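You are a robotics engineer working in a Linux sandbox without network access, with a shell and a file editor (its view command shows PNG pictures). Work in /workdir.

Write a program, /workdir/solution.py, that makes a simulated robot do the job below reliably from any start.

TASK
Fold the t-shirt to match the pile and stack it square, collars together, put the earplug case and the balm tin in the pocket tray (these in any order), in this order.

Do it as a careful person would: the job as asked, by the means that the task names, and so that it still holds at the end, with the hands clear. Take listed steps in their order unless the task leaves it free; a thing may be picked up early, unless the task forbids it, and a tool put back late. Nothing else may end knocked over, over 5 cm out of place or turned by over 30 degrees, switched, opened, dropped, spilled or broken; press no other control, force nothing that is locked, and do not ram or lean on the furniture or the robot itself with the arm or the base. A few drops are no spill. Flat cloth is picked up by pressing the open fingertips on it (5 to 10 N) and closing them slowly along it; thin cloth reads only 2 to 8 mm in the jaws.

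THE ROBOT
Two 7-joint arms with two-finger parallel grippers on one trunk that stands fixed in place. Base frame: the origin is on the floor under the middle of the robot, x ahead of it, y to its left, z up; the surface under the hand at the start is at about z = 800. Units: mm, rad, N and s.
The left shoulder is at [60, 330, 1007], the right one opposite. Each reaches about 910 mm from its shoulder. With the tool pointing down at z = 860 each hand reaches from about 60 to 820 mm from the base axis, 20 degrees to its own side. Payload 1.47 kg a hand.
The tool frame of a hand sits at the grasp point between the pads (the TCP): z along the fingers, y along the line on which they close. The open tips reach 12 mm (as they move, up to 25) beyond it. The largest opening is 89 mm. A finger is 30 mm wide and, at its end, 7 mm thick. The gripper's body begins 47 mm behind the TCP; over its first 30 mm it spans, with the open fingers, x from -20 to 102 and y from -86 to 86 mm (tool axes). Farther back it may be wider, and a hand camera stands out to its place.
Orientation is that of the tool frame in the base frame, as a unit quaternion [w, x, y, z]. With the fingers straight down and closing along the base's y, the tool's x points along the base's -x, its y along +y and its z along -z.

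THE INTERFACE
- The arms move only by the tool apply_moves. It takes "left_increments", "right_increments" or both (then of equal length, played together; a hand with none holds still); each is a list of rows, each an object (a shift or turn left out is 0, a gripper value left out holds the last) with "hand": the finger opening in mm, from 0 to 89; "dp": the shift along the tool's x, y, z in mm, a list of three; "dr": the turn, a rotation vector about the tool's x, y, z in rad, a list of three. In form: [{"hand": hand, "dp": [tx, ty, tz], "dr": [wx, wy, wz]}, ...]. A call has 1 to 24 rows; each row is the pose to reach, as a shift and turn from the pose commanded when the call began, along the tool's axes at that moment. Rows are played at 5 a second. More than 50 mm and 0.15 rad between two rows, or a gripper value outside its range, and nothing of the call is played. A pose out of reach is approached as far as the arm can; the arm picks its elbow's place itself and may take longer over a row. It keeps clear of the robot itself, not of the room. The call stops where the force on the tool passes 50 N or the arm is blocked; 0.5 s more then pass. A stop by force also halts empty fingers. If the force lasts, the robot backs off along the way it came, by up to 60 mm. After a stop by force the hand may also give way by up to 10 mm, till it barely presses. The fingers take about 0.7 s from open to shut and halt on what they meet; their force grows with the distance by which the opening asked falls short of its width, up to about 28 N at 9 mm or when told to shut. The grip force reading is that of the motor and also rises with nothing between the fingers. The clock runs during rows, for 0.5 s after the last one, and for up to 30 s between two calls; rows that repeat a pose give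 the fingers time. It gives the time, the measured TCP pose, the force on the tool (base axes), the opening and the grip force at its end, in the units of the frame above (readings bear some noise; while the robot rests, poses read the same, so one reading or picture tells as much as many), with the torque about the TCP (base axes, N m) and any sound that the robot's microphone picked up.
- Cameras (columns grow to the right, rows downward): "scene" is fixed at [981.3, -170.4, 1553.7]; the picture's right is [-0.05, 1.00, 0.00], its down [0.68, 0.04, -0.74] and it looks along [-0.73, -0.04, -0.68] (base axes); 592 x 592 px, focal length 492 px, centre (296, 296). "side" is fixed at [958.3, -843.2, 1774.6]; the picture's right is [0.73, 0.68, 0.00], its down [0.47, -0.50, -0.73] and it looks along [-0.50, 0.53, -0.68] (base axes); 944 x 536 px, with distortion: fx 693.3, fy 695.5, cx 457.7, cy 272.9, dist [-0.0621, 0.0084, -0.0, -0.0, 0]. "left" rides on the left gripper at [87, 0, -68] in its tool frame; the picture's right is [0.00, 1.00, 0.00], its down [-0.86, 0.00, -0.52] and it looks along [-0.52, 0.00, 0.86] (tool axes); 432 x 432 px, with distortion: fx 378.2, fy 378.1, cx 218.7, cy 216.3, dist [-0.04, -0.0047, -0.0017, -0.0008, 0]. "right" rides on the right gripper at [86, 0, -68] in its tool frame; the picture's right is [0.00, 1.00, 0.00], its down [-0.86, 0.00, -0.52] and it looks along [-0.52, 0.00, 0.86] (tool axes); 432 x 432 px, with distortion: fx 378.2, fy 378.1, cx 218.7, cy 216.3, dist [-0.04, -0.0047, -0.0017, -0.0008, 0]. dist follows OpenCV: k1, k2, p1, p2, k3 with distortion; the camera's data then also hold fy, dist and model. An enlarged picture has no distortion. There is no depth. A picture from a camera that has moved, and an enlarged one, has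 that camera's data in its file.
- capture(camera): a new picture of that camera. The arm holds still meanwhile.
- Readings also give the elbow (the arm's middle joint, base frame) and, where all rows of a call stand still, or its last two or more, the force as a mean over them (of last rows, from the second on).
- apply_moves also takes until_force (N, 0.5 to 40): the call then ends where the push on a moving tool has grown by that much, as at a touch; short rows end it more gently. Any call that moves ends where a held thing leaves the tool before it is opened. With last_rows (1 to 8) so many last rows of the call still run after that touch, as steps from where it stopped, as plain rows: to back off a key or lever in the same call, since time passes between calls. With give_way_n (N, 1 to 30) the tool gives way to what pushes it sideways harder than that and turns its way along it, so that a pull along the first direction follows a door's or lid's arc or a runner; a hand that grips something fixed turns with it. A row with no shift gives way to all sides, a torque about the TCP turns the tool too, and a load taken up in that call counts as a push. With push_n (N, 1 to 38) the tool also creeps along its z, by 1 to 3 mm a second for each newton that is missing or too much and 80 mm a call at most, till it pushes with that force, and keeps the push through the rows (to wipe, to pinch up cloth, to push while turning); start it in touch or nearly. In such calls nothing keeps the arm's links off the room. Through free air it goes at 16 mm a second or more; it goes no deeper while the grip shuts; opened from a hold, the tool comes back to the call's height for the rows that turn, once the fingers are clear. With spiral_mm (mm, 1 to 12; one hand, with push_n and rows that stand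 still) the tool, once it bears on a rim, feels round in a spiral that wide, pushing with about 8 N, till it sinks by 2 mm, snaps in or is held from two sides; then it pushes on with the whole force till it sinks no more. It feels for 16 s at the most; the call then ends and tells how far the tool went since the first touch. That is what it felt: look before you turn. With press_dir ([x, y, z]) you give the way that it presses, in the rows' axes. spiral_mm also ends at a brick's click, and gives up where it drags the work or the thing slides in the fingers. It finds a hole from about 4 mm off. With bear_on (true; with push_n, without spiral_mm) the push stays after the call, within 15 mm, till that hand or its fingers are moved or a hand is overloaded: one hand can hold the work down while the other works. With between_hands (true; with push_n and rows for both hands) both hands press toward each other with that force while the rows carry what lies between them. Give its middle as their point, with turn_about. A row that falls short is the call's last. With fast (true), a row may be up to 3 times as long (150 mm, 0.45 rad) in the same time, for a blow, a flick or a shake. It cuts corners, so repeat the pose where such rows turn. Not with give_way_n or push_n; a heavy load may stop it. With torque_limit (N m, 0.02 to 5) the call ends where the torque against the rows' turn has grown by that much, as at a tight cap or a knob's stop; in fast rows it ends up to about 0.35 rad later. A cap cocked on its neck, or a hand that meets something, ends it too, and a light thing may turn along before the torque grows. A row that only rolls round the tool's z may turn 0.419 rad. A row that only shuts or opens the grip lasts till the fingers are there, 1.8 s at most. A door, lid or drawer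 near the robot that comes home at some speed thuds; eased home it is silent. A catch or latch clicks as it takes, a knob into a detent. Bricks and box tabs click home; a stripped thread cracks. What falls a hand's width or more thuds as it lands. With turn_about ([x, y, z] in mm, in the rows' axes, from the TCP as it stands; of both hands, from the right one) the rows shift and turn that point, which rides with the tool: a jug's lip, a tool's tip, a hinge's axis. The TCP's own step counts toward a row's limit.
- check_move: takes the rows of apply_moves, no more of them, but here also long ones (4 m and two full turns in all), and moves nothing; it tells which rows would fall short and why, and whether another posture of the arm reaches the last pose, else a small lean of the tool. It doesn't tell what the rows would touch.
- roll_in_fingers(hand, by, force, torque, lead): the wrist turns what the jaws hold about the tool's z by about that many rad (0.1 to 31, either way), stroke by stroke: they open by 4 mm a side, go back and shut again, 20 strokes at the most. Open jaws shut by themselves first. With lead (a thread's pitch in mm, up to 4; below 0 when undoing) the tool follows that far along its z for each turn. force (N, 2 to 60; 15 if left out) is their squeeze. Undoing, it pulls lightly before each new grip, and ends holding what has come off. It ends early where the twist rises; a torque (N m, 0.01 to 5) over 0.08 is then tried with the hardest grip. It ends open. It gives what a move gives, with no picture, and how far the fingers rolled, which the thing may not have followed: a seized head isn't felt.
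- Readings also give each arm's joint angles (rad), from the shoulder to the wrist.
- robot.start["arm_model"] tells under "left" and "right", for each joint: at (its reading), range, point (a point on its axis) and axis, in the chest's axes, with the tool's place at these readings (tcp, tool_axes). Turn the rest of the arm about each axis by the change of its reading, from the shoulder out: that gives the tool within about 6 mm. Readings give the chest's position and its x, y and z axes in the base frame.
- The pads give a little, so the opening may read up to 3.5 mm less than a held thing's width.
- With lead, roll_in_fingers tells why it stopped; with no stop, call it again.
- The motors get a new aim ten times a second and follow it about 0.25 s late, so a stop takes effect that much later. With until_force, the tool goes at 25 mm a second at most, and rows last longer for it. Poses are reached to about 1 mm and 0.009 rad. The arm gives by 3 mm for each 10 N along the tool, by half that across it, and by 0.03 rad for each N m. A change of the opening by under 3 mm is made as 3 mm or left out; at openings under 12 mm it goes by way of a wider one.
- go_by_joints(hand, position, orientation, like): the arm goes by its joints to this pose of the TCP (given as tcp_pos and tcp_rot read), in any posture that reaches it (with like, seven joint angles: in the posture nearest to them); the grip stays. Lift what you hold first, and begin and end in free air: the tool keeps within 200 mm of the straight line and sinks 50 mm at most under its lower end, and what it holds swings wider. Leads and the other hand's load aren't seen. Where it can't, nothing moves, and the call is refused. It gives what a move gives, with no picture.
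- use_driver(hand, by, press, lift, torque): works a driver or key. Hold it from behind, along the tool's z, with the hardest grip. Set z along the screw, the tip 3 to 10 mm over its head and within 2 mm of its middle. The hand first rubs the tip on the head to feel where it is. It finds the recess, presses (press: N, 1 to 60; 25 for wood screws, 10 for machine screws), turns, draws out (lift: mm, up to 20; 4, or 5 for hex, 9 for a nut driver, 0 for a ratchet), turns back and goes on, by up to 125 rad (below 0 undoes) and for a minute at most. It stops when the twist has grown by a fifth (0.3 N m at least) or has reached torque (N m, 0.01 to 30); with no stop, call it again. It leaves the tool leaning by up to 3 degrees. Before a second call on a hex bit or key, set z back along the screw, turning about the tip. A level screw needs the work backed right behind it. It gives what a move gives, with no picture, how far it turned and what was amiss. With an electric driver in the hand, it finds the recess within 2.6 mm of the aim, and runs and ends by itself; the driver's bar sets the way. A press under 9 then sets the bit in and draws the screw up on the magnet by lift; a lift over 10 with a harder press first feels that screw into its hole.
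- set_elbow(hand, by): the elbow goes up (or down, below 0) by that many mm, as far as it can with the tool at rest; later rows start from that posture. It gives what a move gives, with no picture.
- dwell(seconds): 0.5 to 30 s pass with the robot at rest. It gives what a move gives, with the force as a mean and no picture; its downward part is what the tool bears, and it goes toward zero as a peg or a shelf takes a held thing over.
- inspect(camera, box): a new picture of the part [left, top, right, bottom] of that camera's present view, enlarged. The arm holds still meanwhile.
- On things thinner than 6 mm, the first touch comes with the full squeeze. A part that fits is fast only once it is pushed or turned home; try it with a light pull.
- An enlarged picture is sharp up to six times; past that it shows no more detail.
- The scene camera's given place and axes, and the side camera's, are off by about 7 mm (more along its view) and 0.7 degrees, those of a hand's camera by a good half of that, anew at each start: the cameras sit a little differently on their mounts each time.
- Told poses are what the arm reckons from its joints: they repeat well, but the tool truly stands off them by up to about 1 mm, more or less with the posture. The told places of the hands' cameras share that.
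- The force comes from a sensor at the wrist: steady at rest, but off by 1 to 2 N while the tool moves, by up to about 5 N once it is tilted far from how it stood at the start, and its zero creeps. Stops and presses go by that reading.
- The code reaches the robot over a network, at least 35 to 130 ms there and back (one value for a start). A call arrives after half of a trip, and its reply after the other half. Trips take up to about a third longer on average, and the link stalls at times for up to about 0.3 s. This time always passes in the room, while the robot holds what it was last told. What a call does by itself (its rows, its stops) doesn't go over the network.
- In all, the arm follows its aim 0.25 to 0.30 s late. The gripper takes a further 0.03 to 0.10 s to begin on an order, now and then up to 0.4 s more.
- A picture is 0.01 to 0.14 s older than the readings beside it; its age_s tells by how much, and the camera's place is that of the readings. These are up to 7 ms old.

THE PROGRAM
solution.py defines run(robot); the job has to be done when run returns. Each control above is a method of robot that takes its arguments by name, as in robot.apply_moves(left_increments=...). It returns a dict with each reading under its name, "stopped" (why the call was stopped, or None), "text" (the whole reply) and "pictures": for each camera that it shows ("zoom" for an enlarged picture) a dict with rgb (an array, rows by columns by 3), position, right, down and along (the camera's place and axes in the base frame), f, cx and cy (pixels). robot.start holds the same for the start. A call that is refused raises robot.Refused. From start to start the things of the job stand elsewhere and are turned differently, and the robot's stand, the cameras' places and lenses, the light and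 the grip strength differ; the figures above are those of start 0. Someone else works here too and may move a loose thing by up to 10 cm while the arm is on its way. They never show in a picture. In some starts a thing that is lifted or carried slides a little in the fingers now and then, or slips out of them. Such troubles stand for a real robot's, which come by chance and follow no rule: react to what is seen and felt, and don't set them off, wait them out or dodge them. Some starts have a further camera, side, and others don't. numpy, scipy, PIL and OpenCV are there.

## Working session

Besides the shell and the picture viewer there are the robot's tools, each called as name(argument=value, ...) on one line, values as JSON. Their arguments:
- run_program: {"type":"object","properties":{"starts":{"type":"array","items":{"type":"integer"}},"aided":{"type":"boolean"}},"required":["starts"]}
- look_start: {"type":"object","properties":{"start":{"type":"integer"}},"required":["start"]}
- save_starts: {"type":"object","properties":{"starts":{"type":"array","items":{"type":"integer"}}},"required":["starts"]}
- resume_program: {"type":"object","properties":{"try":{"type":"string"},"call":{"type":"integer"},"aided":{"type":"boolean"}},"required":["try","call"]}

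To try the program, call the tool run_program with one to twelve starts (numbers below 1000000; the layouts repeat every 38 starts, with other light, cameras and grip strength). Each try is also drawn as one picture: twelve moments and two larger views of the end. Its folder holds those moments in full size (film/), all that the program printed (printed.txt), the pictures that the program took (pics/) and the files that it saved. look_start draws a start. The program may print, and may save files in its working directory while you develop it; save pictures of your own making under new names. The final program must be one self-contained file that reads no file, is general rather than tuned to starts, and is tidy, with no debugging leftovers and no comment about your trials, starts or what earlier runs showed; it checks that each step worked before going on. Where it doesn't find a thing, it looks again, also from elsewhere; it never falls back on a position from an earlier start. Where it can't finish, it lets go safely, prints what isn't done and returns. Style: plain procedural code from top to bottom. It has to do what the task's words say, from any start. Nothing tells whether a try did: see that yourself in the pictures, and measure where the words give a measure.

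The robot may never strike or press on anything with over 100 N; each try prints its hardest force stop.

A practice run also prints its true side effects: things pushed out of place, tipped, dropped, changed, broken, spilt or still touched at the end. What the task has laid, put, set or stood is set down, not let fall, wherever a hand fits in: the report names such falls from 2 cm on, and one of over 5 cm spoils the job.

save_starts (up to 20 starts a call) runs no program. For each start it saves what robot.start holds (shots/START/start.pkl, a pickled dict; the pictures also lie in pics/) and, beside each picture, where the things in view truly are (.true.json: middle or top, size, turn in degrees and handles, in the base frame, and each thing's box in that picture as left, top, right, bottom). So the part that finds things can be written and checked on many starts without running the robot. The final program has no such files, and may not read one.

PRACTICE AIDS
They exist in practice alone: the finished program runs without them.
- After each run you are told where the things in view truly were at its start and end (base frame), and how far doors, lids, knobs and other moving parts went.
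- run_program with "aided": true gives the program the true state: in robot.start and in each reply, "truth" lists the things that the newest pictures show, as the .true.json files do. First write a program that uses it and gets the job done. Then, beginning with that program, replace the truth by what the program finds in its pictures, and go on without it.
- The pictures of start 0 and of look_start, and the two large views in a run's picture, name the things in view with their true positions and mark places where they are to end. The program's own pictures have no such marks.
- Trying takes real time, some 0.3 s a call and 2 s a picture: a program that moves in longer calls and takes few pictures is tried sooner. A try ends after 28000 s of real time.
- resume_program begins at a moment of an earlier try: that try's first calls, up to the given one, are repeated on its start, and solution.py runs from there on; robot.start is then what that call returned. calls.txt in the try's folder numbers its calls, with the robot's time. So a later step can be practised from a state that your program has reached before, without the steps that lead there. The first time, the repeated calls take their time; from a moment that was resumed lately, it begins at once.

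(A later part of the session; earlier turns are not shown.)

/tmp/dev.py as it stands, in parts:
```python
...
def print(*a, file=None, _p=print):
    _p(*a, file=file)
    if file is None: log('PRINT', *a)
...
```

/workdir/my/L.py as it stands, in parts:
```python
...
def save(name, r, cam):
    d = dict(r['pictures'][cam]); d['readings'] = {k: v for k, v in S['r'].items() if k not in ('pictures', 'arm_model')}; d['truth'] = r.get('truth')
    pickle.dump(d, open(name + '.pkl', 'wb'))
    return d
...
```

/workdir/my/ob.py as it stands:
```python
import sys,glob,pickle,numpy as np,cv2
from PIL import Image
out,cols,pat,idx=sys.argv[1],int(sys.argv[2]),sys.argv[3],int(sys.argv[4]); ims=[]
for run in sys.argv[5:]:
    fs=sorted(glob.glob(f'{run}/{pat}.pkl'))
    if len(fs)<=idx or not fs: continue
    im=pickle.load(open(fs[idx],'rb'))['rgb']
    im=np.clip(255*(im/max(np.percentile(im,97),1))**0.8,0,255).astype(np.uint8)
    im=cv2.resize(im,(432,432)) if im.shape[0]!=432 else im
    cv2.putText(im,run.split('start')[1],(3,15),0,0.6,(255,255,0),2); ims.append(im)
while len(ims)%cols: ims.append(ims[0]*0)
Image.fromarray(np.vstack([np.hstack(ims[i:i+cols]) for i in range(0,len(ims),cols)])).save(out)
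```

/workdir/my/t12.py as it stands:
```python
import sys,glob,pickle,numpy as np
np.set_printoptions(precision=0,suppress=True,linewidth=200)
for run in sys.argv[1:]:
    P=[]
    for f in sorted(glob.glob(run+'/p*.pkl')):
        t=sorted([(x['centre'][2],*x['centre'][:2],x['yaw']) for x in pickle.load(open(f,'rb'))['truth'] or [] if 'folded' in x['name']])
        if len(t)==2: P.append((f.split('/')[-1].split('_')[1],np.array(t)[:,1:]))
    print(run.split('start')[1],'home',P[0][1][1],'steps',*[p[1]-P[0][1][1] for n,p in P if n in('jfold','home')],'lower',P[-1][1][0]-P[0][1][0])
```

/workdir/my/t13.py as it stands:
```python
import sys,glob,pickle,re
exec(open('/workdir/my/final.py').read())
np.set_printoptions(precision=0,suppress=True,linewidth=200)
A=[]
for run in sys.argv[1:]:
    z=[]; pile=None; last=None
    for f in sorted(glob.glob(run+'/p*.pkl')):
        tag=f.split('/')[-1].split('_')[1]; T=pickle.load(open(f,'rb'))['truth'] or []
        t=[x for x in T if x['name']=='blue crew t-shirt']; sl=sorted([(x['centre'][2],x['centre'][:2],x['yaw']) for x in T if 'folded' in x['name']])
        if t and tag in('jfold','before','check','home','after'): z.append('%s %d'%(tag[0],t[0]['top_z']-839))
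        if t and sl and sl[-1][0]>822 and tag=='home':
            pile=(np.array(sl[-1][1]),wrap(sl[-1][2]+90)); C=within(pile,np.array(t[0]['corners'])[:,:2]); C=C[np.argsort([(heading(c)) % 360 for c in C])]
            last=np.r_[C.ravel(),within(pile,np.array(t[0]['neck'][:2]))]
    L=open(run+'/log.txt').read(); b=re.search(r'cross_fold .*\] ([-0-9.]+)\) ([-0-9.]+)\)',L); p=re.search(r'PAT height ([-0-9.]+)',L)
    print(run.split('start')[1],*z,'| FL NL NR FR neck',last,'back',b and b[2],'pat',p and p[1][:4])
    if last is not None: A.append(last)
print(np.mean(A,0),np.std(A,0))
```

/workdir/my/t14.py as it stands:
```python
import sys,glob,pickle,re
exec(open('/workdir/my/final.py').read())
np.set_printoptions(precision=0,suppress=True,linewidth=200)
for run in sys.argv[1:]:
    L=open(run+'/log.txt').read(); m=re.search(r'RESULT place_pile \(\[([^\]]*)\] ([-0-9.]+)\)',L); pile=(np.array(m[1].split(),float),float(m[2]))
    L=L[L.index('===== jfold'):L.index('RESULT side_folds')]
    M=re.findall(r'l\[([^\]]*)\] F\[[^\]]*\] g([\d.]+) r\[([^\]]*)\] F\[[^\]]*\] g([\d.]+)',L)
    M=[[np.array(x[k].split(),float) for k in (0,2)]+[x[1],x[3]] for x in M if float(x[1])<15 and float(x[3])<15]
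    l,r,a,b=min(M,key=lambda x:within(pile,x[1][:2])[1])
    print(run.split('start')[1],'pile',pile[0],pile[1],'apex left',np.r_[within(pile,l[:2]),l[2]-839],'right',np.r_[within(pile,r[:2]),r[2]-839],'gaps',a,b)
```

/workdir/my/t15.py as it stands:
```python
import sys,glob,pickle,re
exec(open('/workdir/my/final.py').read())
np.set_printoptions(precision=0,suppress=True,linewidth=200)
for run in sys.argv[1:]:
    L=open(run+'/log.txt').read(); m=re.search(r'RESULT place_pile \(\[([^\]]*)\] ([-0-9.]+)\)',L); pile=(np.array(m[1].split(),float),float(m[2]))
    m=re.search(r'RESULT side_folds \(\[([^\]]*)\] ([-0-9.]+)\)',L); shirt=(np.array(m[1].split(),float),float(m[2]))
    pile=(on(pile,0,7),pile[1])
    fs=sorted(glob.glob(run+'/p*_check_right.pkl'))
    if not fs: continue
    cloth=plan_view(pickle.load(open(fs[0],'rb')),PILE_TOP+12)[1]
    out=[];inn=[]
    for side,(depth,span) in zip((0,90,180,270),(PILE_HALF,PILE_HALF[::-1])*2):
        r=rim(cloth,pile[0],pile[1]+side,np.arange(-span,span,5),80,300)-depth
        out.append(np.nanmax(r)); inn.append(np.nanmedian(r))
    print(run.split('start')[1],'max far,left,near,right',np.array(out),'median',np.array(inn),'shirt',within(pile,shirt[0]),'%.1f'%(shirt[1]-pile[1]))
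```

run_program(starts=[274,276,277,285,288,303,268,269,272,281,290,293], aided=true)

```text
start 274: the program ran to its end; ended at 308 s after 159 calls; force stops 0; side effects: none; picture: runs/027_start274/film.png
truly, at the start (base frame, mm): blue crew t-shirt middle [562.0, -657.0, 845.0], its own corners (two of the hem, then the upper outer ends) [[456.0, -671.0, 808.0], [573.0, -649.0, 801.0], [463.0, -728.0, 801.0], [486.0, -602.0, 801.0]], the middle of its top edge [691.0, -681.0, 803.0], 12% lying open; earplug case middle [593.0, -25.0, 810.0], turned -117.0 degrees; pocket tray top [479.0, -67.0, 804.0], turned -96.0 degrees; balm tin middle [596.0, -161.0, 810.0], turned -68.0 degrees
truly, at the end (base frame, mm): blue crew t-shirt middle [560.0, -914.0, 850.0], its own corners (two of the hem, then the upper outer ends) [[691.0, -880.0, 841.0], [713.0, -951.0, 841.0], [617.0, -848.0, 840.0], [602.0, -944.0, 858.0]], the middle of its top edge [739.0, -910.0, 841.0], 28% lying open; earplug case middle [484.0, -37.0, 814.0], turned -97.0 degrees; pocket tray top [480.0, -67.0, 804.0], turned -96.0 degrees; balm tin middle [477.0, -94.0, 814.0], turned -73.0 degrees; pocket tray middle [480.0, -67.0, 812.0], turned -96.0 degrees; drill driver chuck middle [837.0, -190.0, 1007.0], turned to -0.0 degrees (shut 0.0, open 360.0)
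truly, parts that move: drill driver chuck turns from 0 (shut) to 360 (open) degrees: -0 at the start, -0 to -0 on the way, -0 at the end; glue gun trigger slides from 0 (shut) to 12 (open) mm: -0 at the start, -0 to -0 on the way, -0 at the end; glue gun switch turns from -8 (shut) to 8 (open) degrees: -8 at the start, -8 to -8 on the way, -8 at the end; drill driver trigger slides from 0 (shut) to 8 (open) mm: -0 at the start, -0 to -0 on the way, -0 at the end; drill driver battery release button slides from 0 (shut) to 4 (open) mm: -0 at the start, -0 to -0 on the way, -0 at the end; drill driver direction switch slides from 0 (shut) to 8 (open) mm: 0 at the start, 0 to 0 on the way, 0 at the end; fluted dowel slides from 0 (shut) to 25 (open) mm: 0 at the start, 0 to 0 on the way, 0 at the end; arbor press ram slides from 0 (shut) to 40 (open) mm: -0 at the start, -0 to -0 on the way, -0 at the end
All done.

start 276: the program ran to its end; ended at 336 s after 174 calls; force stops 0; side effects: none; picture: runs/027_start276/film.png
truly, at the start (base frame, mm): blue crew t-shirt middle [468.0, -648.0, 845.0], its own corners (two of the hem, then the upper outer ends) [[360.0, -654.0, 808.0], [479.0, -641.0, 801.0], [363.0, -711.0, 801.0], [396.0, -587.0, 801.0]], the middle of its top edge [594.0, -682.0, 803.0], 12% lying open; earplug case middle [504.0, -73.0, 810.0], turned -107.0 degrees; pocket tray top [373.0, -54.0, 804.0], turned -78.0 degrees; balm tin middle [506.0, -150.0, 810.0], turned -83.0 degrees; pocket tray middle [373.0, -54.0, 812.0], turned -78.0 degrees; drill driver chuck middle [737.0, -190.0, 1007.0], turned to -0.0 degrees (shut 0.0, open 360.0)
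truly, at the end (base frame, mm): blue crew t-shirt middle [501.0, -909.0, 851.0], its own corners (two of the hem, then the upper outer ends) [[597.0, -888.0, 844.0], [651.0, -966.0, 841.0], [578.0, -850.0, 840.0], [553.0, -953.0, 849.0]], the middle of its top edge [694.0, -888.0, 841.0], 30% lying open; earplug case middle [366.0, -24.0, 814.0], turned -78.0 degrees; pocket tray top [373.0, -54.0, 804.0], turned -78.0 degrees; balm tin middle [380.0, -79.0, 814.0], turned -60.0 degrees; pocket tray middle [373.0, -54.0, 812.0], turned -78.0 degrees; drill driver chuck middle [737.0, -190.0, 1007.0], turned to -0.0 degrees (shut 0.0, open 360.0)
truly, parts that move: drill driver chuck turns from 0 (shut) to 360 (open) degrees: -0 at the start, -0 to -0 on the way, -0 at the end; drill driver battery release button slides from 0 (shut) to 4 (open) mm: -0 at the start, -0 to -0 on the way, -0 at the end
The tin is picked up anew: stopped in row 2 (left hand): the held thing left the tool; the commanded pose is now the measured one
All done.

start 277: the program ran to its end; ended at 309 s after 155 calls; force stops 0; side effects: none; picture: runs/027_start277/film.png
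truly, at the start (base frame, mm): blue crew t-shirt middle [458.0, -665.0, 845.0], its own corners (two of the hem, then the upper outer ends) [[350.0, -676.0, 808.0], [469.0, -658.0, 801.0], [356.0, -733.0, 801.0], [383.0, -608.0, 801.0]], the middle of its top edge [586.0, -694.0, 803.0], 11% lying open; earplug case middle [520.0, -17.0, 810.0], turned -114.0 degrees; pocket tray top [388.0, -47.0, 804.0], turned -86.0 degrees; balm tin middle [544.0, -158.0, 810.0], turned -115.0 degrees; pocket tray middle [388.0, -47.0, 812.0], turned -86.0 degrees
truly, at the end (base frame, mm): blue crew t-shirt middle [548.0, -908.0, 853.0], its own corners (two of the hem, then the upper outer ends) [[639.0, -893.0, 846.0], [641.0, -899.0, 845.0], [596.0, -823.0, 840.0], [611.0, -936.0, 851.0]], the middle of its top edge [741.0, -853.0, 841.0], 29% lying open; earplug case middle [388.0, -15.0, 814.0], turned -87.0 degrees; pocket tray top [388.0, -48.0, 804.0], turned -86.0 degrees; balm tin middle [392.0, -73.0, 814.0], turned -111.0 degrees; pocket tray middle [388.0, -48.0, 812.0], turned -86.0 degrees; drill driver chuck middle [787.0, -190.0, 1007.0], turned to -0.0 degrees (shut 0.0, open 360.0)
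truly, parts that move: drill driver chuck turns from 0 (shut) to 360 (open) degrees: -0 at the start, -0 to -0 on the way, -0 at the end; drill driver battery release button slides from 0 (shut) to 4 (open) mm: -0 at the start, -0 to -0 on the way, -0 at the end; drill driver trigger slides from 0 (shut) to 8 (open) mm: -0 at the start, -0 to -0 on the way, -0 at the end; drill driver direction switch slides from 0 (shut) to 8 (open) mm: 0 at the start, 0 to 0 on the way, 0 at the end
All done.

start 285: the program ran to its end; ended at 318 s after 167 calls; force stops 0; side effects: none; picture: runs/027_start285/film.png
truly, at the start (base frame, mm): blue crew t-shirt middle [499.0, -624.0, 845.0], its own corners (two of the hem, then the upper outer ends) [[391.0, -625.0, 808.0], [511.0, -618.0, 801.0], [391.0, -682.0, 801.0], [430.0, -560.0, 801.0]], the middle of its top edge [624.0, -665.0, 803.0], 12% lying open; earplug case middle [536.0, -32.0, 810.0], turned -92.0 degrees; pocket tray top [430.0, -97.0, 804.0], turned -97.0 degrees; balm tin middle [548.0, -110.0, 810.0], turned -82.0 degrees; pocket tray middle [430.0, -97.0, 812.0], turned -97.0 degrees; drill driver chuck middle [787.0, -190.0, 1007.0], turned to -0.0 degrees (shut 0.0, open 360.0)
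truly, at the end (base frame, mm): blue crew t-shirt middle [543.0, -929.0, 851.0], its own corners (two of the hem, then the upper outer ends) [[641.0, -909.0, 844.0], [704.0, -984.0, 841.0], [595.0, -863.0, 840.0], [593.0, -966.0, 850.0]], the middle of its top edge [726.0, -907.0, 841.0], 29% lying open; earplug case middle [435.0, -63.0, 814.0], turned -97.0 degrees; pocket tray top [430.0, -95.0, 804.0], turned -97.0 degrees; balm tin middle [429.0, -122.0, 814.0], turned -89.0 degrees; pocket tray middle [430.0, -95.0, 812.0], turned -97.0 degrees; drill driver chuck middle [787.0, -190.0, 1007.0], turned to -0.0 degrees (shut 0.0, open 360.0)
truly, parts that move: drill driver chuck turns from 0 (shut) to 360 (open) degrees: -0 at the start, -0 to -0 on the way, -0 at the end; glue gun switch turns from -8 (shut) to 8 (open) degrees: -8 at the start, -8 to -8 on the way, -8 at the end; glue gun trigger slides from 0 (shut) to 12 (open) mm: -0 at the start, -0 to -0 on the way, -0 at the end; fluted dowel slides from 0 (shut) to 25 (open) mm: 0 at the start, 0 to 0 on the way, 0 at the end; drill driver trigger slides from 0 (shut) to 8 (open) mm: -0 at the start, -0 to -0 on the way, -0 at the end; drill driver battery release button slides from 0 (shut) to 4 (open) mm: -0 at the start, -0 to -0 on the way, -0 at the end; drill driver direction switch slides from 0 (shut) to 8 (open) mm: 0 at the start, 0 to 0 on the way, 0 at the end; arbor press ram slides from 0 (shut) to 40 (open) mm: -0 at the start, -0 to -0 on the way, -0 at the end
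All done.

start 288: the program ran to its end; ended at 331 s after 161 calls; force stops 0; side effects: none; picture: runs/027_start288/film.png
truly, at the start (base frame, mm): blue crew t-shirt middle [575.0, -644.0, 845.0], its own corners (two of the hem, then the upper outer ends) [[468.0, -653.0, 808.0], [587.0, -637.0, 801.0], [473.0, -710.0, 801.0], [502.0, -585.0, 801.0]], the middle of its top edge [703.0, -675.0, 803.0], 12% lying open; earplug case middle [568.0, -52.0, 810.0], turned -107.0 degrees; pocket tray top [449.0, -70.0, 804.0], turned -103.0 degrees; balm tin middle [557.0, -134.0, 810.0], turned -95.0 degrees; pocket tray middle [449.0, -70.0, 812.0], turned -103.0 degrees
truly, at the end (base frame, mm): blue crew t-shirt middle [600.0, -926.0, 850.0], its own corners (two of the hem, then the upper outer ends) [[742.0, -871.0, 841.0], [748.0, -946.0, 841.0], [660.0, -864.0, 840.0], [635.0, -972.0, 848.0]], the middle of its top edge [778.0, -920.0, 841.0], 28% lying open; earplug case middle [458.0, -40.0, 814.0], turned -102.0 degrees; pocket tray top [450.0, -70.0, 804.0], turned -103.0 degrees; balm tin middle [446.0, -98.0, 814.0], turned -107.0 degrees; pocket tray middle [450.0, -70.0, 812.0], turned -103.0 degrees; drill driver chuck middle [837.0, -190.0, 1007.0], turned to -0.0 degrees (shut 0.0, open 360.0)
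truly, parts that move: drill driver chuck turns from 0 (shut) to 360 (open) degrees: -0 at the start, -0 to -0 on the way, -0 at the end; drill driver trigger slides from 0 (shut) to 8 (open) mm: -0 at the start, -0 to -0 on the way, -0 at the end; drill driver battery release button slides from 0 (shut) to 4 (open) mm: -0 at the start, -0 to -0 on the way, -0 at the end; drill driver direction switch slides from 0 (shut) to 8 (open) mm: 0 at the start, 0 to 0 on the way, 0 at the end; fluted dowel slides from 0 (shut) to 25 (open) mm: 0 at the start, 0 to 0 on the way, 0 at the end; arbor press ram slides from 0 (shut) to 40 (open) mm: -0 at the start, -0 to -0 on the way, -0 at the end
All done.

start 303: the program ran to its end; ended at 329 s after 156 calls; force stops 0; side effects: none; picture: runs/027_start303/film.png
truly, at the start (base frame, mm): blue crew t-shirt middle [485.0, -633.0, 845.0], its own corners (two of the hem, then the upper outer ends) [[377.0, -637.0, 808.0], [496.0, -627.0, 801.0], [379.0, -694.0, 801.0], [415.0, -571.0, 801.0]], the middle of its top edge [611.0, -671.0, 803.0], 12% lying open; earplug case middle [530.0, -69.0, 810.0], turned -55.0 degrees; pocket tray top [407.0, -82.0, 804.0], turned -100.0 degrees; balm tin middle [527.0, -146.0, 810.0], turned -85.0 degrees; pocket tray middle [407.0, -82.0, 812.0], turned -100.0 degrees; drill driver chuck middle [787.0, -190.0, 1007.0], turned to -0.0 degrees (shut 0.0, open 360.0)
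truly, at the end (base frame, mm): blue crew t-shirt middle [525.0, -919.0, 852.0], its own corners (two of the hem, then the upper outer ends) [[632.0, -892.0, 841.0], [688.0, -953.0, 841.0], [579.0, -855.0, 846.0], [555.0, -928.0, 856.0]], the middle of its top edge [712.0, -905.0, 841.0], 28% lying open; earplug case middle [414.0, -54.0, 814.0], turned -100.0 degrees; pocket tray top [407.0, -82.0, 804.0], turned -100.0 degrees; balm tin middle [405.0, -111.0, 814.0], turned -95.0 degrees; pocket tray middle [407.0, -82.0, 812.0], turned -100.0 degrees; drill driver chuck middle [787.0, -190.0, 1007.0], turned to -0.0 degrees (shut 0.0, open 360.0)
truly, parts that move: drill driver chuck turns from 0 (shut) to 360 (open) degrees: -0 at the start, -0 to -0 on the way, -0 at the end; glue gun trigger slides from 0 (shut) to 12 (open) mm: -0 at the start, -0 to -0 on the way, -0 at the end; glue gun switch turns from -8 (shut) to 8 (open) degrees: -8 at the start, -8 to -8 on the way, -8 at the end; drill driver trigger slides from 0 (shut) to 8 (open) mm: -0 at the start, -0 to -0 on the way, -0 at the end; drill driver battery release button slides from 0 (shut) to 4 (open) mm: -0 at the start, -0 to -0 on the way, -0 at the end; drill driver direction switch slides from 0 (shut) to 8 (open) mm: 0 at the start, 0 to 0 on the way, 0 at the end; fluted dowel slides from 0 (shut) to 25 (open) mm: 0 at the start, 0 to 0 on the way, 0 at the end; arbor press ram slides from 0 (shut) to 40 (open) mm: -0 at the start, -0 to -0 on the way, -0 at the end
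All done.

start 268: the program ran to its end; ended at 311 s after 153 calls; force stops 0; side effects: none; picture: runs/027_start268/film.png
truly, at the start (base frame, mm): blue crew t-shirt middle [347.0, -491.0, 845.0], its own corners (two of the hem, then the upper outer ends) [[240.0, -500.0, 808.0], [359.0, -485.0, 801.0], [244.0, -556.0, 802.0], [275.0, -432.0, 801.0]], the middle of its top edge [475.0, -524.0, 803.0], 11% lying open; earplug case middle [455.0, 133.0, 810.0], turned -73.0 degrees; pocket tray top [316.0, 116.0, 804.0], turned -84.0 degrees; balm tin middle [427.0, 25.0, 810.0], turned -95.0 degrees; pocket tray middle [316.0, 116.0, 812.0], turned -84.0 degrees; drill driver chuck middle [687.0, -40.0, 1007.0], turned to -0.0 degrees (shut 0.0, open 360.0); drill driver trigger middle [782.0, -40.0, 959.0], slid to -0.0 (shut 0.0, open 8.0); folded crew t-shirt middle [461.0, -711.0, 829.0], turned -83.0 degrees; drill driver middle [795.0, -40.0, 944.0], turned 90.0 degrees; drill driver direction switch middle [812.0, -44.0, 974.0], slid to 0.0 (shut 0.0, open 8.0)
truly, at the end (base frame, mm): blue crew t-shirt middle [459.0, -713.0, 851.0], its own corners (two of the hem, then the upper outer ends) [[561.0, -681.0, 845.0], [620.0, -746.0, 841.0], [528.0, -648.0, 840.0], [500.0, -759.0, 849.0]], the middle of its top edge [644.0, -693.0, 841.0], 29% lying open; earplug case middle [314.0, 146.0, 814.0], turned -83.0 degrees; pocket tray top [316.0, 116.0, 804.0], turned -84.0 degrees; balm tin middle [321.0, 87.0, 814.0], turned -89.0 degrees; pocket tray middle [316.0, 116.0, 812.0], turned -84.0 degrees; folded crew t-shirt middle [475.0, -710.0, 829.0], turned -84.0 degrees; drill driver chuck middle [687.0, -40.0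, 1007.0], turned to -0.0 degrees (shut 0.0, open 360.0); folded crew t-shirt middle [481.0, -706.0, 809.0], turned -86.0 degrees
truly, parts that move: drill driver chuck turns from 0 (shut) to 360 (open) degrees: -0 at the start, -0 to -0 on the way, -0 at the end; drill driver trigger slides from 0 (shut) to 8 (open) mm: -0 at the start, -0 to -0 on the way, -0 at the end; drill driver direction switch slides from 0 (shut) to 8 (open) mm: 0 at the start, 0 to 0 on the way, 0 at the end; drill driver battery release button slides from 0 (shut) to 4 (open) mm: -0 at the start, -0 to -0 on the way, -0 at the end
All done.

start 269: the program ran to its end; ended at 302 s after 154 calls; force stops 0; side effects: none; picture: runs/027_start269/film.png
truly, at the start (base frame, mm): blue crew t-shirt middle [498.0, -467.0, 845.0], its own corners (two of the hem, then the upper outer ends) [[392.0, -482.0, 808.0], [509.0, -459.0, 801.0], [399.0, -538.0, 801.0], [422.0, -412.0, 801.0]], the middle of its top edge [627.0, -490.0, 803.0], 11% lying open; earplug case middle [543.0, 158.0, 810.0], turned -71.0 degrees; pocket tray top [392.0, 162.0, 804.0], turned -79.0 degrees; balm tin middle [558.0, 72.0, 810.0], turned -69.0 degrees
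truly, at the end (base frame, mm): blue crew t-shirt middle [546.0, -708.0, 851.0], its own corners (two of the hem, then the upper outer ends) [[646.0, -692.0, 843.0], [718.0, -754.0, 842.0], [601.0, -636.0, 840.0], [601.0, -741.0, 847.0]], the middle of its top edge [736.0, -691.0, 841.0], 29% lying open; earplug case middle [388.0, 192.0, 814.0], turned -79.0 degrees; pocket tray top [392.0, 161.0, 804.0], turned -79.0 degrees; balm tin middle [399.0, 134.0, 814.0], turned -58.0 degrees; pocket tray middle [392.0, 161.0, 812.0], turned -79.0 degrees; drill driver chuck middle [787.0, 10.0, 1007.0], turned to -0.0 degrees (shut 0.0, open 360.0); folded crew t-shirt middle [558.0, -710.0, 829.0], turned -83.0 degrees; folded crew t-shirt middle [563.0, -704.0, 809.0], turned -85.0 degrees
truly, parts that move: drill driver chuck turns from 0 (shut) to 360 (open) degrees: -0 at the start, -0 to -0 on the way, -0 at the end; glue gun trigger slides from 0 (shut) to 12 (open) mm: -0 at the start, -0 to -0 on the way, -0 at the end; glue gun switch turns from -8 (shut) to 8 (open) degrees: -8 at the start, -8 to -8 on the way, -8 at the end; fluted dowel slides from 0 (shut) to 25 (open) mm: 0 at the start, 0 to 0 on the way, 0 at the end; drill driver trigger slides from 0 (shut) to 8 (open) mm: -0 at the start, -0 to -0 on the way, -0 at the end; drill driver battery release button slides from 0 (shut) to 4 (open) mm: -0 at the start, -0 to -0 on the way, -0 at the end; drill driver direction switch slides from 0 (shut) to 8 (open) mm: 0 at the start, 0 to 0 on the way, 0 at the end; arbor press ram slides from 0 (shut) to 40 (open) mm: -0 at the start, -0 to -0 on the way, -0 at the end
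All done.

start 272: the program ran to its end; ended at 317 s after 154 calls; force stops 0; side effects: none; picture: runs/027_start272/film.png
truly, at the start (base frame, mm): blue crew t-shirt middle [449.0, -580.0, 845.0], its own corners (two of the hem, then the upper outer ends) [[341.0, -582.0, 808.0], [460.0, -574.0, 801.0], [342.0, -639.0, 801.0], [380.0, -516.0, 801.0]], the middle of its top edge [574.0, -620.0, 803.0], 12% lying open; earplug case middle [480.0, 40.0, 810.0], turned -64.0 degrees; pocket tray top [368.0, -1.0, 804.0], turned -76.0 degrees; balm tin middle [511.0, -108.0, 810.0], turned -71.0 degrees; pocket tray middle [368.0, -1.0, 812.0], turned -76.0 degrees; drill driver chuck middle [737.0, -140.0, 1007.0], turned to -0.0 degrees (shut 0.0, open 360.0); drill driver trigger middle [832.0, -140.0, 959.0], slid to -0.0 (shut 0.0, open 8.0); drill driver middle [845.0, -140.0, 944.0], turned 90.0 degrees; drill driver direction switch middle [862.0, -144.0, 974.0], slid to 0.0 (shut 0.0, open 8.0)
truly, at the end (base frame, mm): blue crew t-shirt middle [507.0, -829.0, 851.0], its own corners (two of the hem, then the upper outer ends) [[614.0, -798.0, 841.0], [674.0, -862.0, 841.0], [563.0, -760.0, 840.0], [551.0, -867.0, 849.0]], the middle of its top edge [691.0, -809.0, 841.0], 28% lying open; earplug case middle [362.0, 27.0, 814.0], turned -76.0 degrees; pocket tray top [369.0, -2.0, 804.0], turned -76.0 degrees; balm tin middle [376.0, -29.0, 814.0], turned -53.0 degrees; pocket tray middle [369.0, -2.0, 812.0], turned -76.0 degrees; drill driver chuck middle [737.0, -140.0, 1007.0], turned to -0.0 degrees (shut 0.0, open 360.0)
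truly, parts that move: drill driver chuck turns from 0 (shut) to 360 (open) degrees: -0 at the start, -0 to -0 on the way, -0 at the end; drill driver trigger slides from 0 (shut) to 8 (open) mm: -0 at the start, -0 to -0 on the way, -0 at the end; drill driver direction switch slides from 0 (shut) to 8 (open) mm: 0 at the start, 0 to 0 on the way, 0 at the end; glue gun trigger slides from 0 (shut) to 12 (open) mm: -0 at the start, -0 to -0 on the way, -0 at the end; glue gun switch turns from -8 (shut) to 8 (open) degrees: -8 at the start, -8 to -8 on the way, -8 at the end; fluted dowel slides from 0 (shut) to 25 (open) mm: 0 at the start, 0 to 0 on the way, 0 at the end; drill driver battery release button slides from 0 (shut) to 4 (open) mm: -0 at the start, -0 to -0 on the way, -0 at the end; arbor press ram slides from 0 (shut) to 40 (open) mm: -0 at the start, -0 to -0 on the way, -0 at the end
All done.

start 281: the program ran to its end; ended at 304 s after 155 calls; force stops 0; side effects: none; picture: runs/027_start281/film.png
truly, at the start (base frame, mm): blue crew t-shirt middle [565.0, -482.0, 845.0], its own corners (two of the hem, then the upper outer ends) [[457.0, -485.0, 808.0], [576.0, -475.0, 801.0], [458.0, -542.0, 801.0], [495.0, -419.0, 801.0]], the middle of its top edge [690.0, -519.0, 803.0], 11% lying open; earplug case middle [593.0, 102.0, 810.0], turned -72.0 degrees; pocket tray top [460.0, 102.0, 804.0], turned -80.0 degrees; balm tin middle [598.0, 30.0, 810.0], turned -97.0 degrees; pocket tray middle [460.0, 102.0, 812.0], turned -80.0 degrees; drill driver chuck middle [837.0, -40.0, 1007.0], turned to -0.0 degrees (shut 0.0, open 360.0); drill driver trigger middle [932.0, -40.0, 959.0], slid to -0.0 (shut 0.0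, open 8.0)
truly, at the end (base frame, mm): blue crew t-shirt middle [584.0, -724.0, 851.0], its own corners (two of the hem, then the upper outer ends) [[695.0, -687.0, 841.0], [735.0, -738.0, 841.0], [637.0, -650.0, 840.0], [616.0, -736.0, 851.0]], the middle of its top edge [771.0, -707.0, 841.0], 29% lying open; earplug case middle [458.0, 130.0, 814.0], turned -80.0 degrees; pocket tray top [461.0, 101.0, 804.0], turned -80.0 degrees; balm tin middle [467.0, 73.0, 814.0], turned -88.0 degrees; pocket tray middle [461.0, 101.0, 812.0], turned -80.0 degrees; drill driver chuck middle [837.0, -40.0, 1007.0], turned to -0.0 degrees (shut 0.0, open 360.0); folded crew t-shirt middle [590.0, -727.0, 829.0], turned -84.0 degrees; folded crew t-shirt middle [595.0, -722.0, 809.0], turned -86.0 degrees
truly, parts that move: drill driver chuck turns from 0 (shut) to 360 (open) degrees: -0 at the start, -0 to -0 on the way, -0 at the end; drill driver trigger slides from 0 (shut) to 8 (open) mm: -0 at the start, -0 to -0 on the way, -0 at the end; glue gun trigger slides from 0 (shut) to 12 (open) mm: -0 at the start, -0 to -0 on the way, -0 at the end; glue gun switch turns from -8 (shut) to 8 (open) degrees: -8 at the start, -8 to -8 on the way, -8 at the end; drill driver battery release button slides from 0 (shut) to 4 (open) mm: -0 at the start, -0 to -0 on the way, -0 at the end; drill driver direction switch slides from 0 (shut) to 8 (open) mm: 0 at the start, 0 to 0 on the way, 0 at the end; fluted dowel slides from 0 (shut) to 25 (open) mm: 0 at the start, 0 to 0 on the way, 0 at the end; arbor press ram slides from 0 (shut) to 40 (open) mm: -0 at the start, -0 to -0 on the way, -0 at the end
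All done.

start 290: the program ran to its end; ended at 311 s after 156 calls; force stops 0; side effects: none; picture: runs/027_start290/film.png
truly, at the start (base frame, mm): blue crew t-shirt middle [480.0, -587.0, 845.0], its own corners (two of the hem, then the upper outer ends) [[372.0, -594.0, 808.0], [491.0, -580.0, 801.0], [376.0, -650.0, 801.0], [408.0, -526.0, 801.0]], the middle of its top edge [607.0, -620.0, 803.0], 11% lying open; earplug case middle [529.0, 37.0, 810.0], turned -79.0 degrees; pocket tray top [380.0, 22.0, 804.0], turned -94.0 degrees; balm tin middle [547.0, -77.0, 810.0], turned -113.0 degrees; pocket tray middle [380.0, 22.0, 812.0], turned -94.0 degrees
truly, at the end (base frame, mm): blue crew t-shirt middle [542.0, -868.0, 850.0], its own corners (two of the hem, then the upper outer ends) [[665.0, -838.0, 841.0], [678.0, -903.0, 841.0], [593.0, -802.0, 840.0], [588.0, -908.0, 849.0]], the middle of its top edge [722.0, -860.0, 841.0], 29% lying open; earplug case middle [383.0, 53.0, 814.0], turned -94.0 degrees; pocket tray top [381.0, 22.0, 804.0], turned -94.0 degrees; balm tin middle [378.0, -5.0, 814.0], turned -116.0 degrees; pocket tray middle [381.0, 22.0, 812.0], turned -94.0 degrees; drill driver chuck middle [787.0, -140.0, 1007.0], turned to -0.0 degrees (shut 0.0, open 360.0)
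truly, parts that move: drill driver chuck turns from 0 (shut) to 360 (open) degrees: -0 at the start, -0 to -0 on the way, -0 at the end; drill driver trigger slides from 0 (shut) to 8 (open) mm: -0 at the start, -0 to -0 on the way, -0 at the end; drill driver battery release button slides from 0 (shut) to 4 (open) mm: -0 at the start, -0 to -0 on the way, -0 at the end; drill driver direction switch slides from 0 (shut) to 8 (open) mm: 0 at the start, 0 to 0 on the way, 0 at the end; fluted dowel slides from 0 (shut) to 25 (open) mm: 0 at the start, 0 to 0 on the way, 0 at the end; arbor press ram slides from 0 (shut) to 40 (open) mm: -0 at the start, -0 to -0 on the way, -0 at the end
All done.

start 293: the program ran to its end; ended at 300 s after 154 calls; force stops 0; side effects: none; picture: runs/027_start293/film.png
truly, at the start (base frame, mm): blue crew t-shirt middle [344.0, -437.0, 845.0], its own corners (two of the hem, then the upper outer ends) [[236.0, -446.0, 808.0], [355.0, -430.0, 801.0], [241.0, -503.0, 801.0], [271.0, -378.0, 801.0]], the middle of its top edge [471.0, -468.0, 803.0], 11% lying open; earplug case middle [448.0, 160.0, 810.0], turned -70.0 degrees; pocket tray top [309.0, 125.0, 804.0], turned -76.0 degrees; balm tin middle [451.0, 77.0, 810.0], turned -78.0 degrees; pocket tray middle [309.0, 125.0, 812.0], turned -76.0 degrees; drill driver chuck middle [687.0, 10.0, 1007.0], turned to -0.0 degrees (shut 0.0, open 360.0); drill driver middle [795.0, 10.0, 944.0], turned 90.0 degrees
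truly, at the end (base frame, mm): blue crew t-shirt middle [440.0, -660.0, 852.0], its own corners (two of the hem, then the upper outer ends) [[553.0, -631.0, 841.0], [583.0, -693.0, 841.0], [492.0, -583.0, 840.0], [488.0, -680.0, 858.0]], the middle of its top edge [627.0, -643.0, 841.0], 29% lying open; earplug case middle [304.0, 155.0, 814.0], turned -76.0 degrees; pocket tray top [310.0, 125.0, 804.0], turned -76.0 degrees; balm tin middle [318.0, 98.0, 814.0], turned -65.0 degrees; pocket tray middle [310.0, 125.0, 812.0], turned -76.0 degrees; folded crew t-shirt middle [459.0, -664.0, 829.0], turned -82.0 degrees; drill driver chuck middle [687.0, 10.0, 1007.0], turned to -0.0 degrees (shut 0.0, open 360.0); folded crew t-shirt middle [465.0, -658.0, 809.0], turned -84.0 degrees
truly, parts that move: drill driver chuck turns from 0 (shut) to 360 (open) degrees: -0 at the start, -0 to -0 on the way, -0 at the end; glue gun trigger slides from 0 (shut) to 12 (open) mm: -0 at the start, -0 to -0 on the way, -0 at the end; glue gun switch turns from -8 (shut) to 8 (open) degrees: -8 at the start, -8 to -8 on the way, -8 at the end; fluted dowel slides from 0 (shut) to 25 (open) mm: 0 at the start, 0 to 0 on the way, 0 at the end; arbor press ram slides from 0 (shut) to 40 (open) mm: -0 at the start, -0 to -0 on the way, -0 at the end; drill driver battery release button slides from 0 (shut) to 4 (open) mm: -0 at the start, -0 to -0 on the way, -0 at the end
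Not done: the t-shirt folded and stacked square
```

```bash
cd /workdir; python3 my/t13.py runs/027_*; python3 my/t12.py runs/027_*; python3 my/t15.py runs/027_*; python3 my/t14.py runs/027_*; python3 my/pk.py my/v.png 4 'p*_check_right' 850 runs/027_*; python3 my/ob.py my/v2.png 4 'p*_low_right' 0 runs/027_*
```

```text
268 j 48 c 41 h 40 h 40 | FL NL NR FR neck [ 153.  131. -176.  138. -163. -127.  158. -133.  170.   -1.] back -167.4 pat None
269 j 43 c 40 h 40 h 40 | FL NL NR FR neck [ 157.  124. -170.  140. -169. -115.  160. -132.  179.   -3.] back -170.2 pat None
272 j 51 c 36 h 35 h 35 | FL NL NR FR neck [ 148.  137. -186.  126. -167. -121.  151. -142.  170.   -6.] back -167.5 pat None
274 j 38 c 34 h 32 h 32 | FL NL NR FR neck [ 142.  136. -179.  135. -177. -125.  153. -137.  164.   -6.] back -154.5 pat None
276 j 44 c 44 h 42 h 42 | FL NL NR FR neck [ 161.  139. -176.  134. -165. -124.  164. -143.  184.    5.] back -176.7 pat None
277 j 52 c 46 h 46 h 46 | FL NL NR FR neck [ 149.  135. -174.  127. -166. -134.  157. -136.  172.   -6.] back -171.0 pat None
281 j 38 c 38 h 37 h 37 | FL NL NR FR neck [ 158.  141. -165.  139. -165. -120.  174. -130.  182.    1.] back -174.2 pat None
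285 j 43 c 43 h 43 h 43 | FL NL NR FR neck [ 150.  143. -184.  128. -169. -130.  154. -141.  170.   -3.] back -168.7 pat None
288 j 44 c 37 h 36 h 37 h 36 | FL NL NR FR neck [ 143.  134. -176.  126. -169. -131.  153. -141.  165.   -1.] back -157.9 pat None
290 j 42 c 37 h 37 h 37 | FL NL NR FR neck [ 148.  134. -178.  136. -178. -125.  155. -141.  164.   -8.] back -164.4 pat None
293 j 42 c 42 h 42 h 42 | FL NL NR FR neck [ 150.  139. -178.  137. -178. -121.  161. -128.  169.   -3.] back -169.8 pat None
303 j 47 c 47 h 48 h 48 | FL NL NR FR neck [ 145.  129. -172.  131. -175. -125.  156. -142.  172.   -2.] back -170.4 pat None
[ 150.  135. -176.  133. -170. -125.  158. -137.  172.   -3.] [6. 5. 5. 5. 5. 5. 6. 5. 6. 3.]
268 home [ 461. -711.  -83.] steps [ 64. 413.   1.] [ 41. 207.  -9.] [14.  1. -1.] lower [15.  6.  0.]
269 home [ 550. -710.  -85.] steps [ -9. 433.  -5.] [  3. 221.   2.] [8. 0. 2.] lower [8. 9. 3.]
272 home [ 504. -829.  -83.] steps [ 11. 491.  -7.] [ 17. 247.   2.] [18.  2.  1.] lower [20. 10.  2.]
274 home [ 575. -913.  -88.] steps [-41. 557.  -2.] [-24. 280.   1.] [0. 0. 1.] lower [-1.  7.  3.]
276 home [ 504. -909.  -87.] steps [ -8. 550.  -7.] [ -2. 277.   1.] [7. 0. 2.] lower [7. 8. 2.]
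277 home [ 560. -896.  -76.] steps [-55. 541. -14.] [-19. 275.   3.] [13.  4.  1.] lower [14.  7.  3.]
281 home [ 584. -725.  -86.] steps [-33. 465.  -4.] [-12. 236.   2.] [ 6. -2.  2.] lower [6. 7. 2.]
285 home [ 546. -927.  -84.] steps [-48. 571.  -6.] [-15. 288.   2.] [11. -1.  2.] lower [10.  7.  2.]
288 home [ 608. -922.  -90.] steps [-84. 577.   0.] [-46. 292.   1.] [-19. 147.   1.] [5. 0. 1.] lower [5. 7. 2.]
290 home [ 557. -862.  -86.] steps [-48. 527.  -2.] [-21. 265.   1.] [ 1. -1.  0.] lower [1. 6. 2.]
293 home [ 442. -667.  -83.] steps [ 81. 384.   0.] [ 47. 193. -14.] [17.  3.  1.] lower [18. 10.  2.]
303 home [ 538. -918.  -86.] steps [-40. 562.  -4.] [-20. 283.   0.] [2. 0. 1.] lower [1. 6. 1.]
268 max far,left,near,right [-2.  8.  4. 14.] median [-21.  -4.   0.   4.] shirt [9. 4.] 2.5
269 max far,left,near,right [ 4. 14.  6. 14.] median [-10.   2.   2.   2.] shirt [11.  1.] 2.2
272 max far,left,near,right [-6.  6.  2. 10.] median [-22.  -2.  -2.  -2.] shirt [7. 1.] 0.9
274 max far,left,near,right [-4.  8.  0. 16.] median [-22.   0.  -2.   4.] shirt [ 1. -2.] 0.8
276 max far,left,near,right [ 6. 12. 10. 22.] median [-12.   4.   6.  12.] shirt [19.  5.] 3.1
277 max far,left,near,right [-4.  6. 14. 10.] median [-20.  -4.   0.   2.] shirt [9. 1.] 0.9
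281 max far,left,near,right [ 2. 14.  6. 14.] median [-12.   4.   2.   2.] shirt [18. -2.] 2.4
285 max far,left,near,right [-2.  6. -2. 14.] median [-18.   0.  -8.   2.] shirt [9. 1.] 0.2
288 max far,left,near,right [-10.  10.   2.  12.] median [-28.  -0.  -2.   1.] shirt [4. 2.] 1.1
290 max far,left,near,right [-10.   8.   2.  10.] median [-26.  -2.  -4.  -1.] shirt [ 4. -3.] 0.9
293 max far,left,near,right [ 0. 16.  4.  8.] median [-16.  10.   0.  -0.] shirt [ 9. -0.] 1.8
303 max far,left,near,right [-0. 10.  4. 12.] median [-17.   0.  -2.   2.] shirt [ 9. -2.] 1.9
268 pile [ 525. -299.] 8.4 apex left [-139. -137.  294.] right [ 107. -214.  293.] gaps 4.8 6.4
269 pile [ 541. -276.] 0.1 apex left [-138. -138.  298.] right [ 107. -216.  292.] gaps 4.3 5.9
272 pile [ 516. -340.] 0.2 apex left [-139. -136.  293.] right [ 108. -215.  293.] gaps 4.9 6.1
274 pile [ 534. -357.] -0.6 apex left [-131. -123.  288.] right [ 116. -214.  294.] gaps 6.5 6.5
276 pile [ 497. -361.] -4.3 apex left [-141. -136.  293.] right [  96. -216.  293.] gaps 4.4 6.5
277 pile [ 506. -356.] -0.5 apex left [-140. -135.  291.] right [ 102. -216.  293.] gaps 4.5 4.8
281 pile [ 552. -262.] 0.2 apex left [-142. -138.  297.] right [  98. -216.  291.] gaps 3.6 6.4
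285 pile [ 496. -356.] 0.5 apex left [-138. -135.  290.] right [ 107. -215.  292.] gaps 4.3 6.1
288 pile [ 523. -345.] 0.2 apex left [-131. -136.  287.] right [ 114. -215.  291.] gaps 4.8 7.3
290 pile [ 510. -336.] 2.5 apex left [-136. -135.  293.] right [ 113. -215.  294.] gaps 6.1 6.3
293 pile [ 523. -285.] 7.5 apex left [-138. -137.  297.] right [ 105. -215.  292.] gaps 4.9 6.1
303 pile [ 499. -357.] 0.6 apex left [-139. -134.  292.] right [ 105. -215.  294.] gaps 4.3 5.9
```

View /workdir/my/v.png

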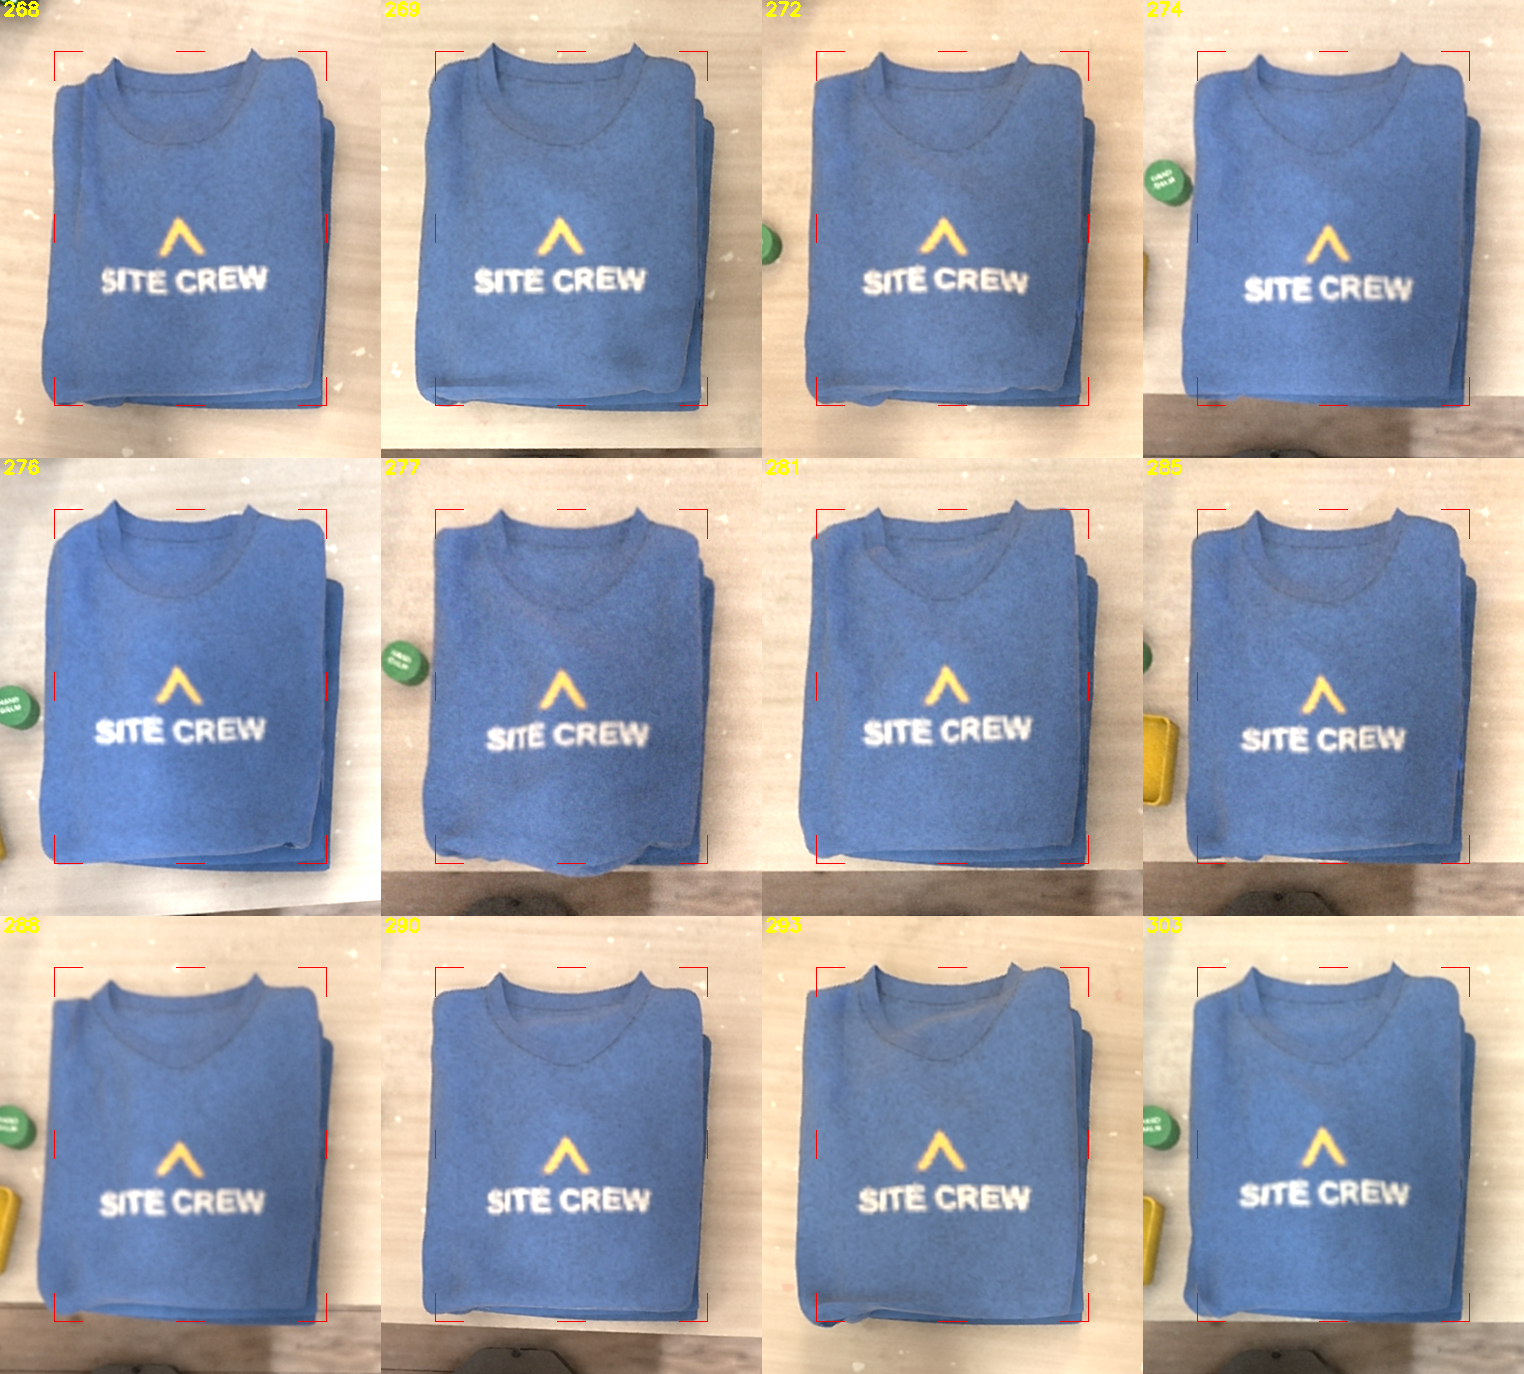

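```bash
cd /workdir; python3 - <<'E'
import glob,pickle,numpy as np,cv2
from PIL import Image
rows=[]
for r in ['027_start277','023_start246','021_start160','027_start276']:
    for pat in ['p*_layB_right','p*_flat_right','p*_lay2_right','p*_jfold_right']:
        c=pickle.load(open(sorted(glob.glob(f'runs/{r}/{pat}.pkl'))[0],'rb')); im=c['rgb']
        im=np.clip(255*(im/max(np.percentile(im,97),1))**0.7,0,255).astype(np.uint8); cv2.putText(im,r[-3:],(3,15),0,0.6,(255,255,0),2); rows.append(im)
        t=[x for x in c['truth'] if x['name']=='blue crew t-shirt']
        if t and 'layB' not in pat: print(r,pat,t[0]['own_corners'],t[0]['top_z'],t[0]['lies_open'])
Image.fromarray(np.vstack([np.hstack(rows[i:i+4]) for i in range(0,len(rows),4)])).save('my/v.png')
E
```

```text
027_start277 p*_flat_right [[291.0, -185.0, 698.0], [296.0, -642.0, 652.0], [613.0, -792.0, 809.0], [608.0, -159.0, 814.0]] 871.0 0.55
027_start277 p*_lay2_right [[563.0, -231.0, 841.0], [549.0, -604.0, 802.0], [462.0, -656.0, 801.0], [576.0, -194.0, 804.0]] 866.0 0.48
027_start277 p*_jfold_right [[570.0, -364.0, 847.0], [569.0, -372.0, 845.0], [546.0, -287.0, 840.0], [531.0, -399.0, 852.0]] 891.0 0.29
023_start246 p*_flat_right [[292.0, -213.0, 685.0], [295.0, -679.0, 665.0], [626.0, -801.0, 805.0], [621.0, -144.0, 822.0]] 871.0 0.54
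023_start246 p*_lay2_right [[551.0, -220.0, 821.0], [552.0, -618.0, 801.0], [458.0, -681.0, 801.0], [564.0, -202.0, 802.0]] 860.0 0.47
023_start246 p*_jfold_right [[593.0, -347.0, 847.0], [595.0, -379.0, 845.0], [566.0, -332.0, 845.0], [524.0, -418.0, 870.0]] 891.0 0.29
021_start160 p*_flat_right [[317.0, -203.0, 673.0], [342.0, -623.0, 625.0], [629.0, -801.0, 806.0], [661.0, -138.0, 823.0]] 880.0 0.52
021_start160 p*_lay2_right [[624.0, -271.0, 849.0], [523.0, -621.0, 813.0], [503.0, -675.0, 801.0], [541.0, -163.0, 811.0]] 865.0 0.49
021_start160 p*_jfold_right [[642.0, -244.0, 857.0], [587.0, -363.0, 842.0], [530.0, -307.0, 840.0], [557.0, -384.0, 854.0]] 899.0 0.29
027_start276 p*_flat_right [[235.0, -152.0, 681.0], [247.0, -617.0, 607.0], [514.0, -790.0, 810.0], [575.0, -120.0, 816.0]] 870.0 0.51
027_start276 p*_lay2_right [[594.0, -208.0, 802.0], [566.0, -628.0, 802.0], [434.0, -662.0, 801.0], [579.0, -177.0, 801.0]] 858.0 0.5
027_start276 p*_jfold_right [[585.0, -345.0, 845.0], [626.0, -431.0, 841.0], [572.0, -305.0, 840.0], [532.0, -403.0, 849.0]] 883.0 0.29
```

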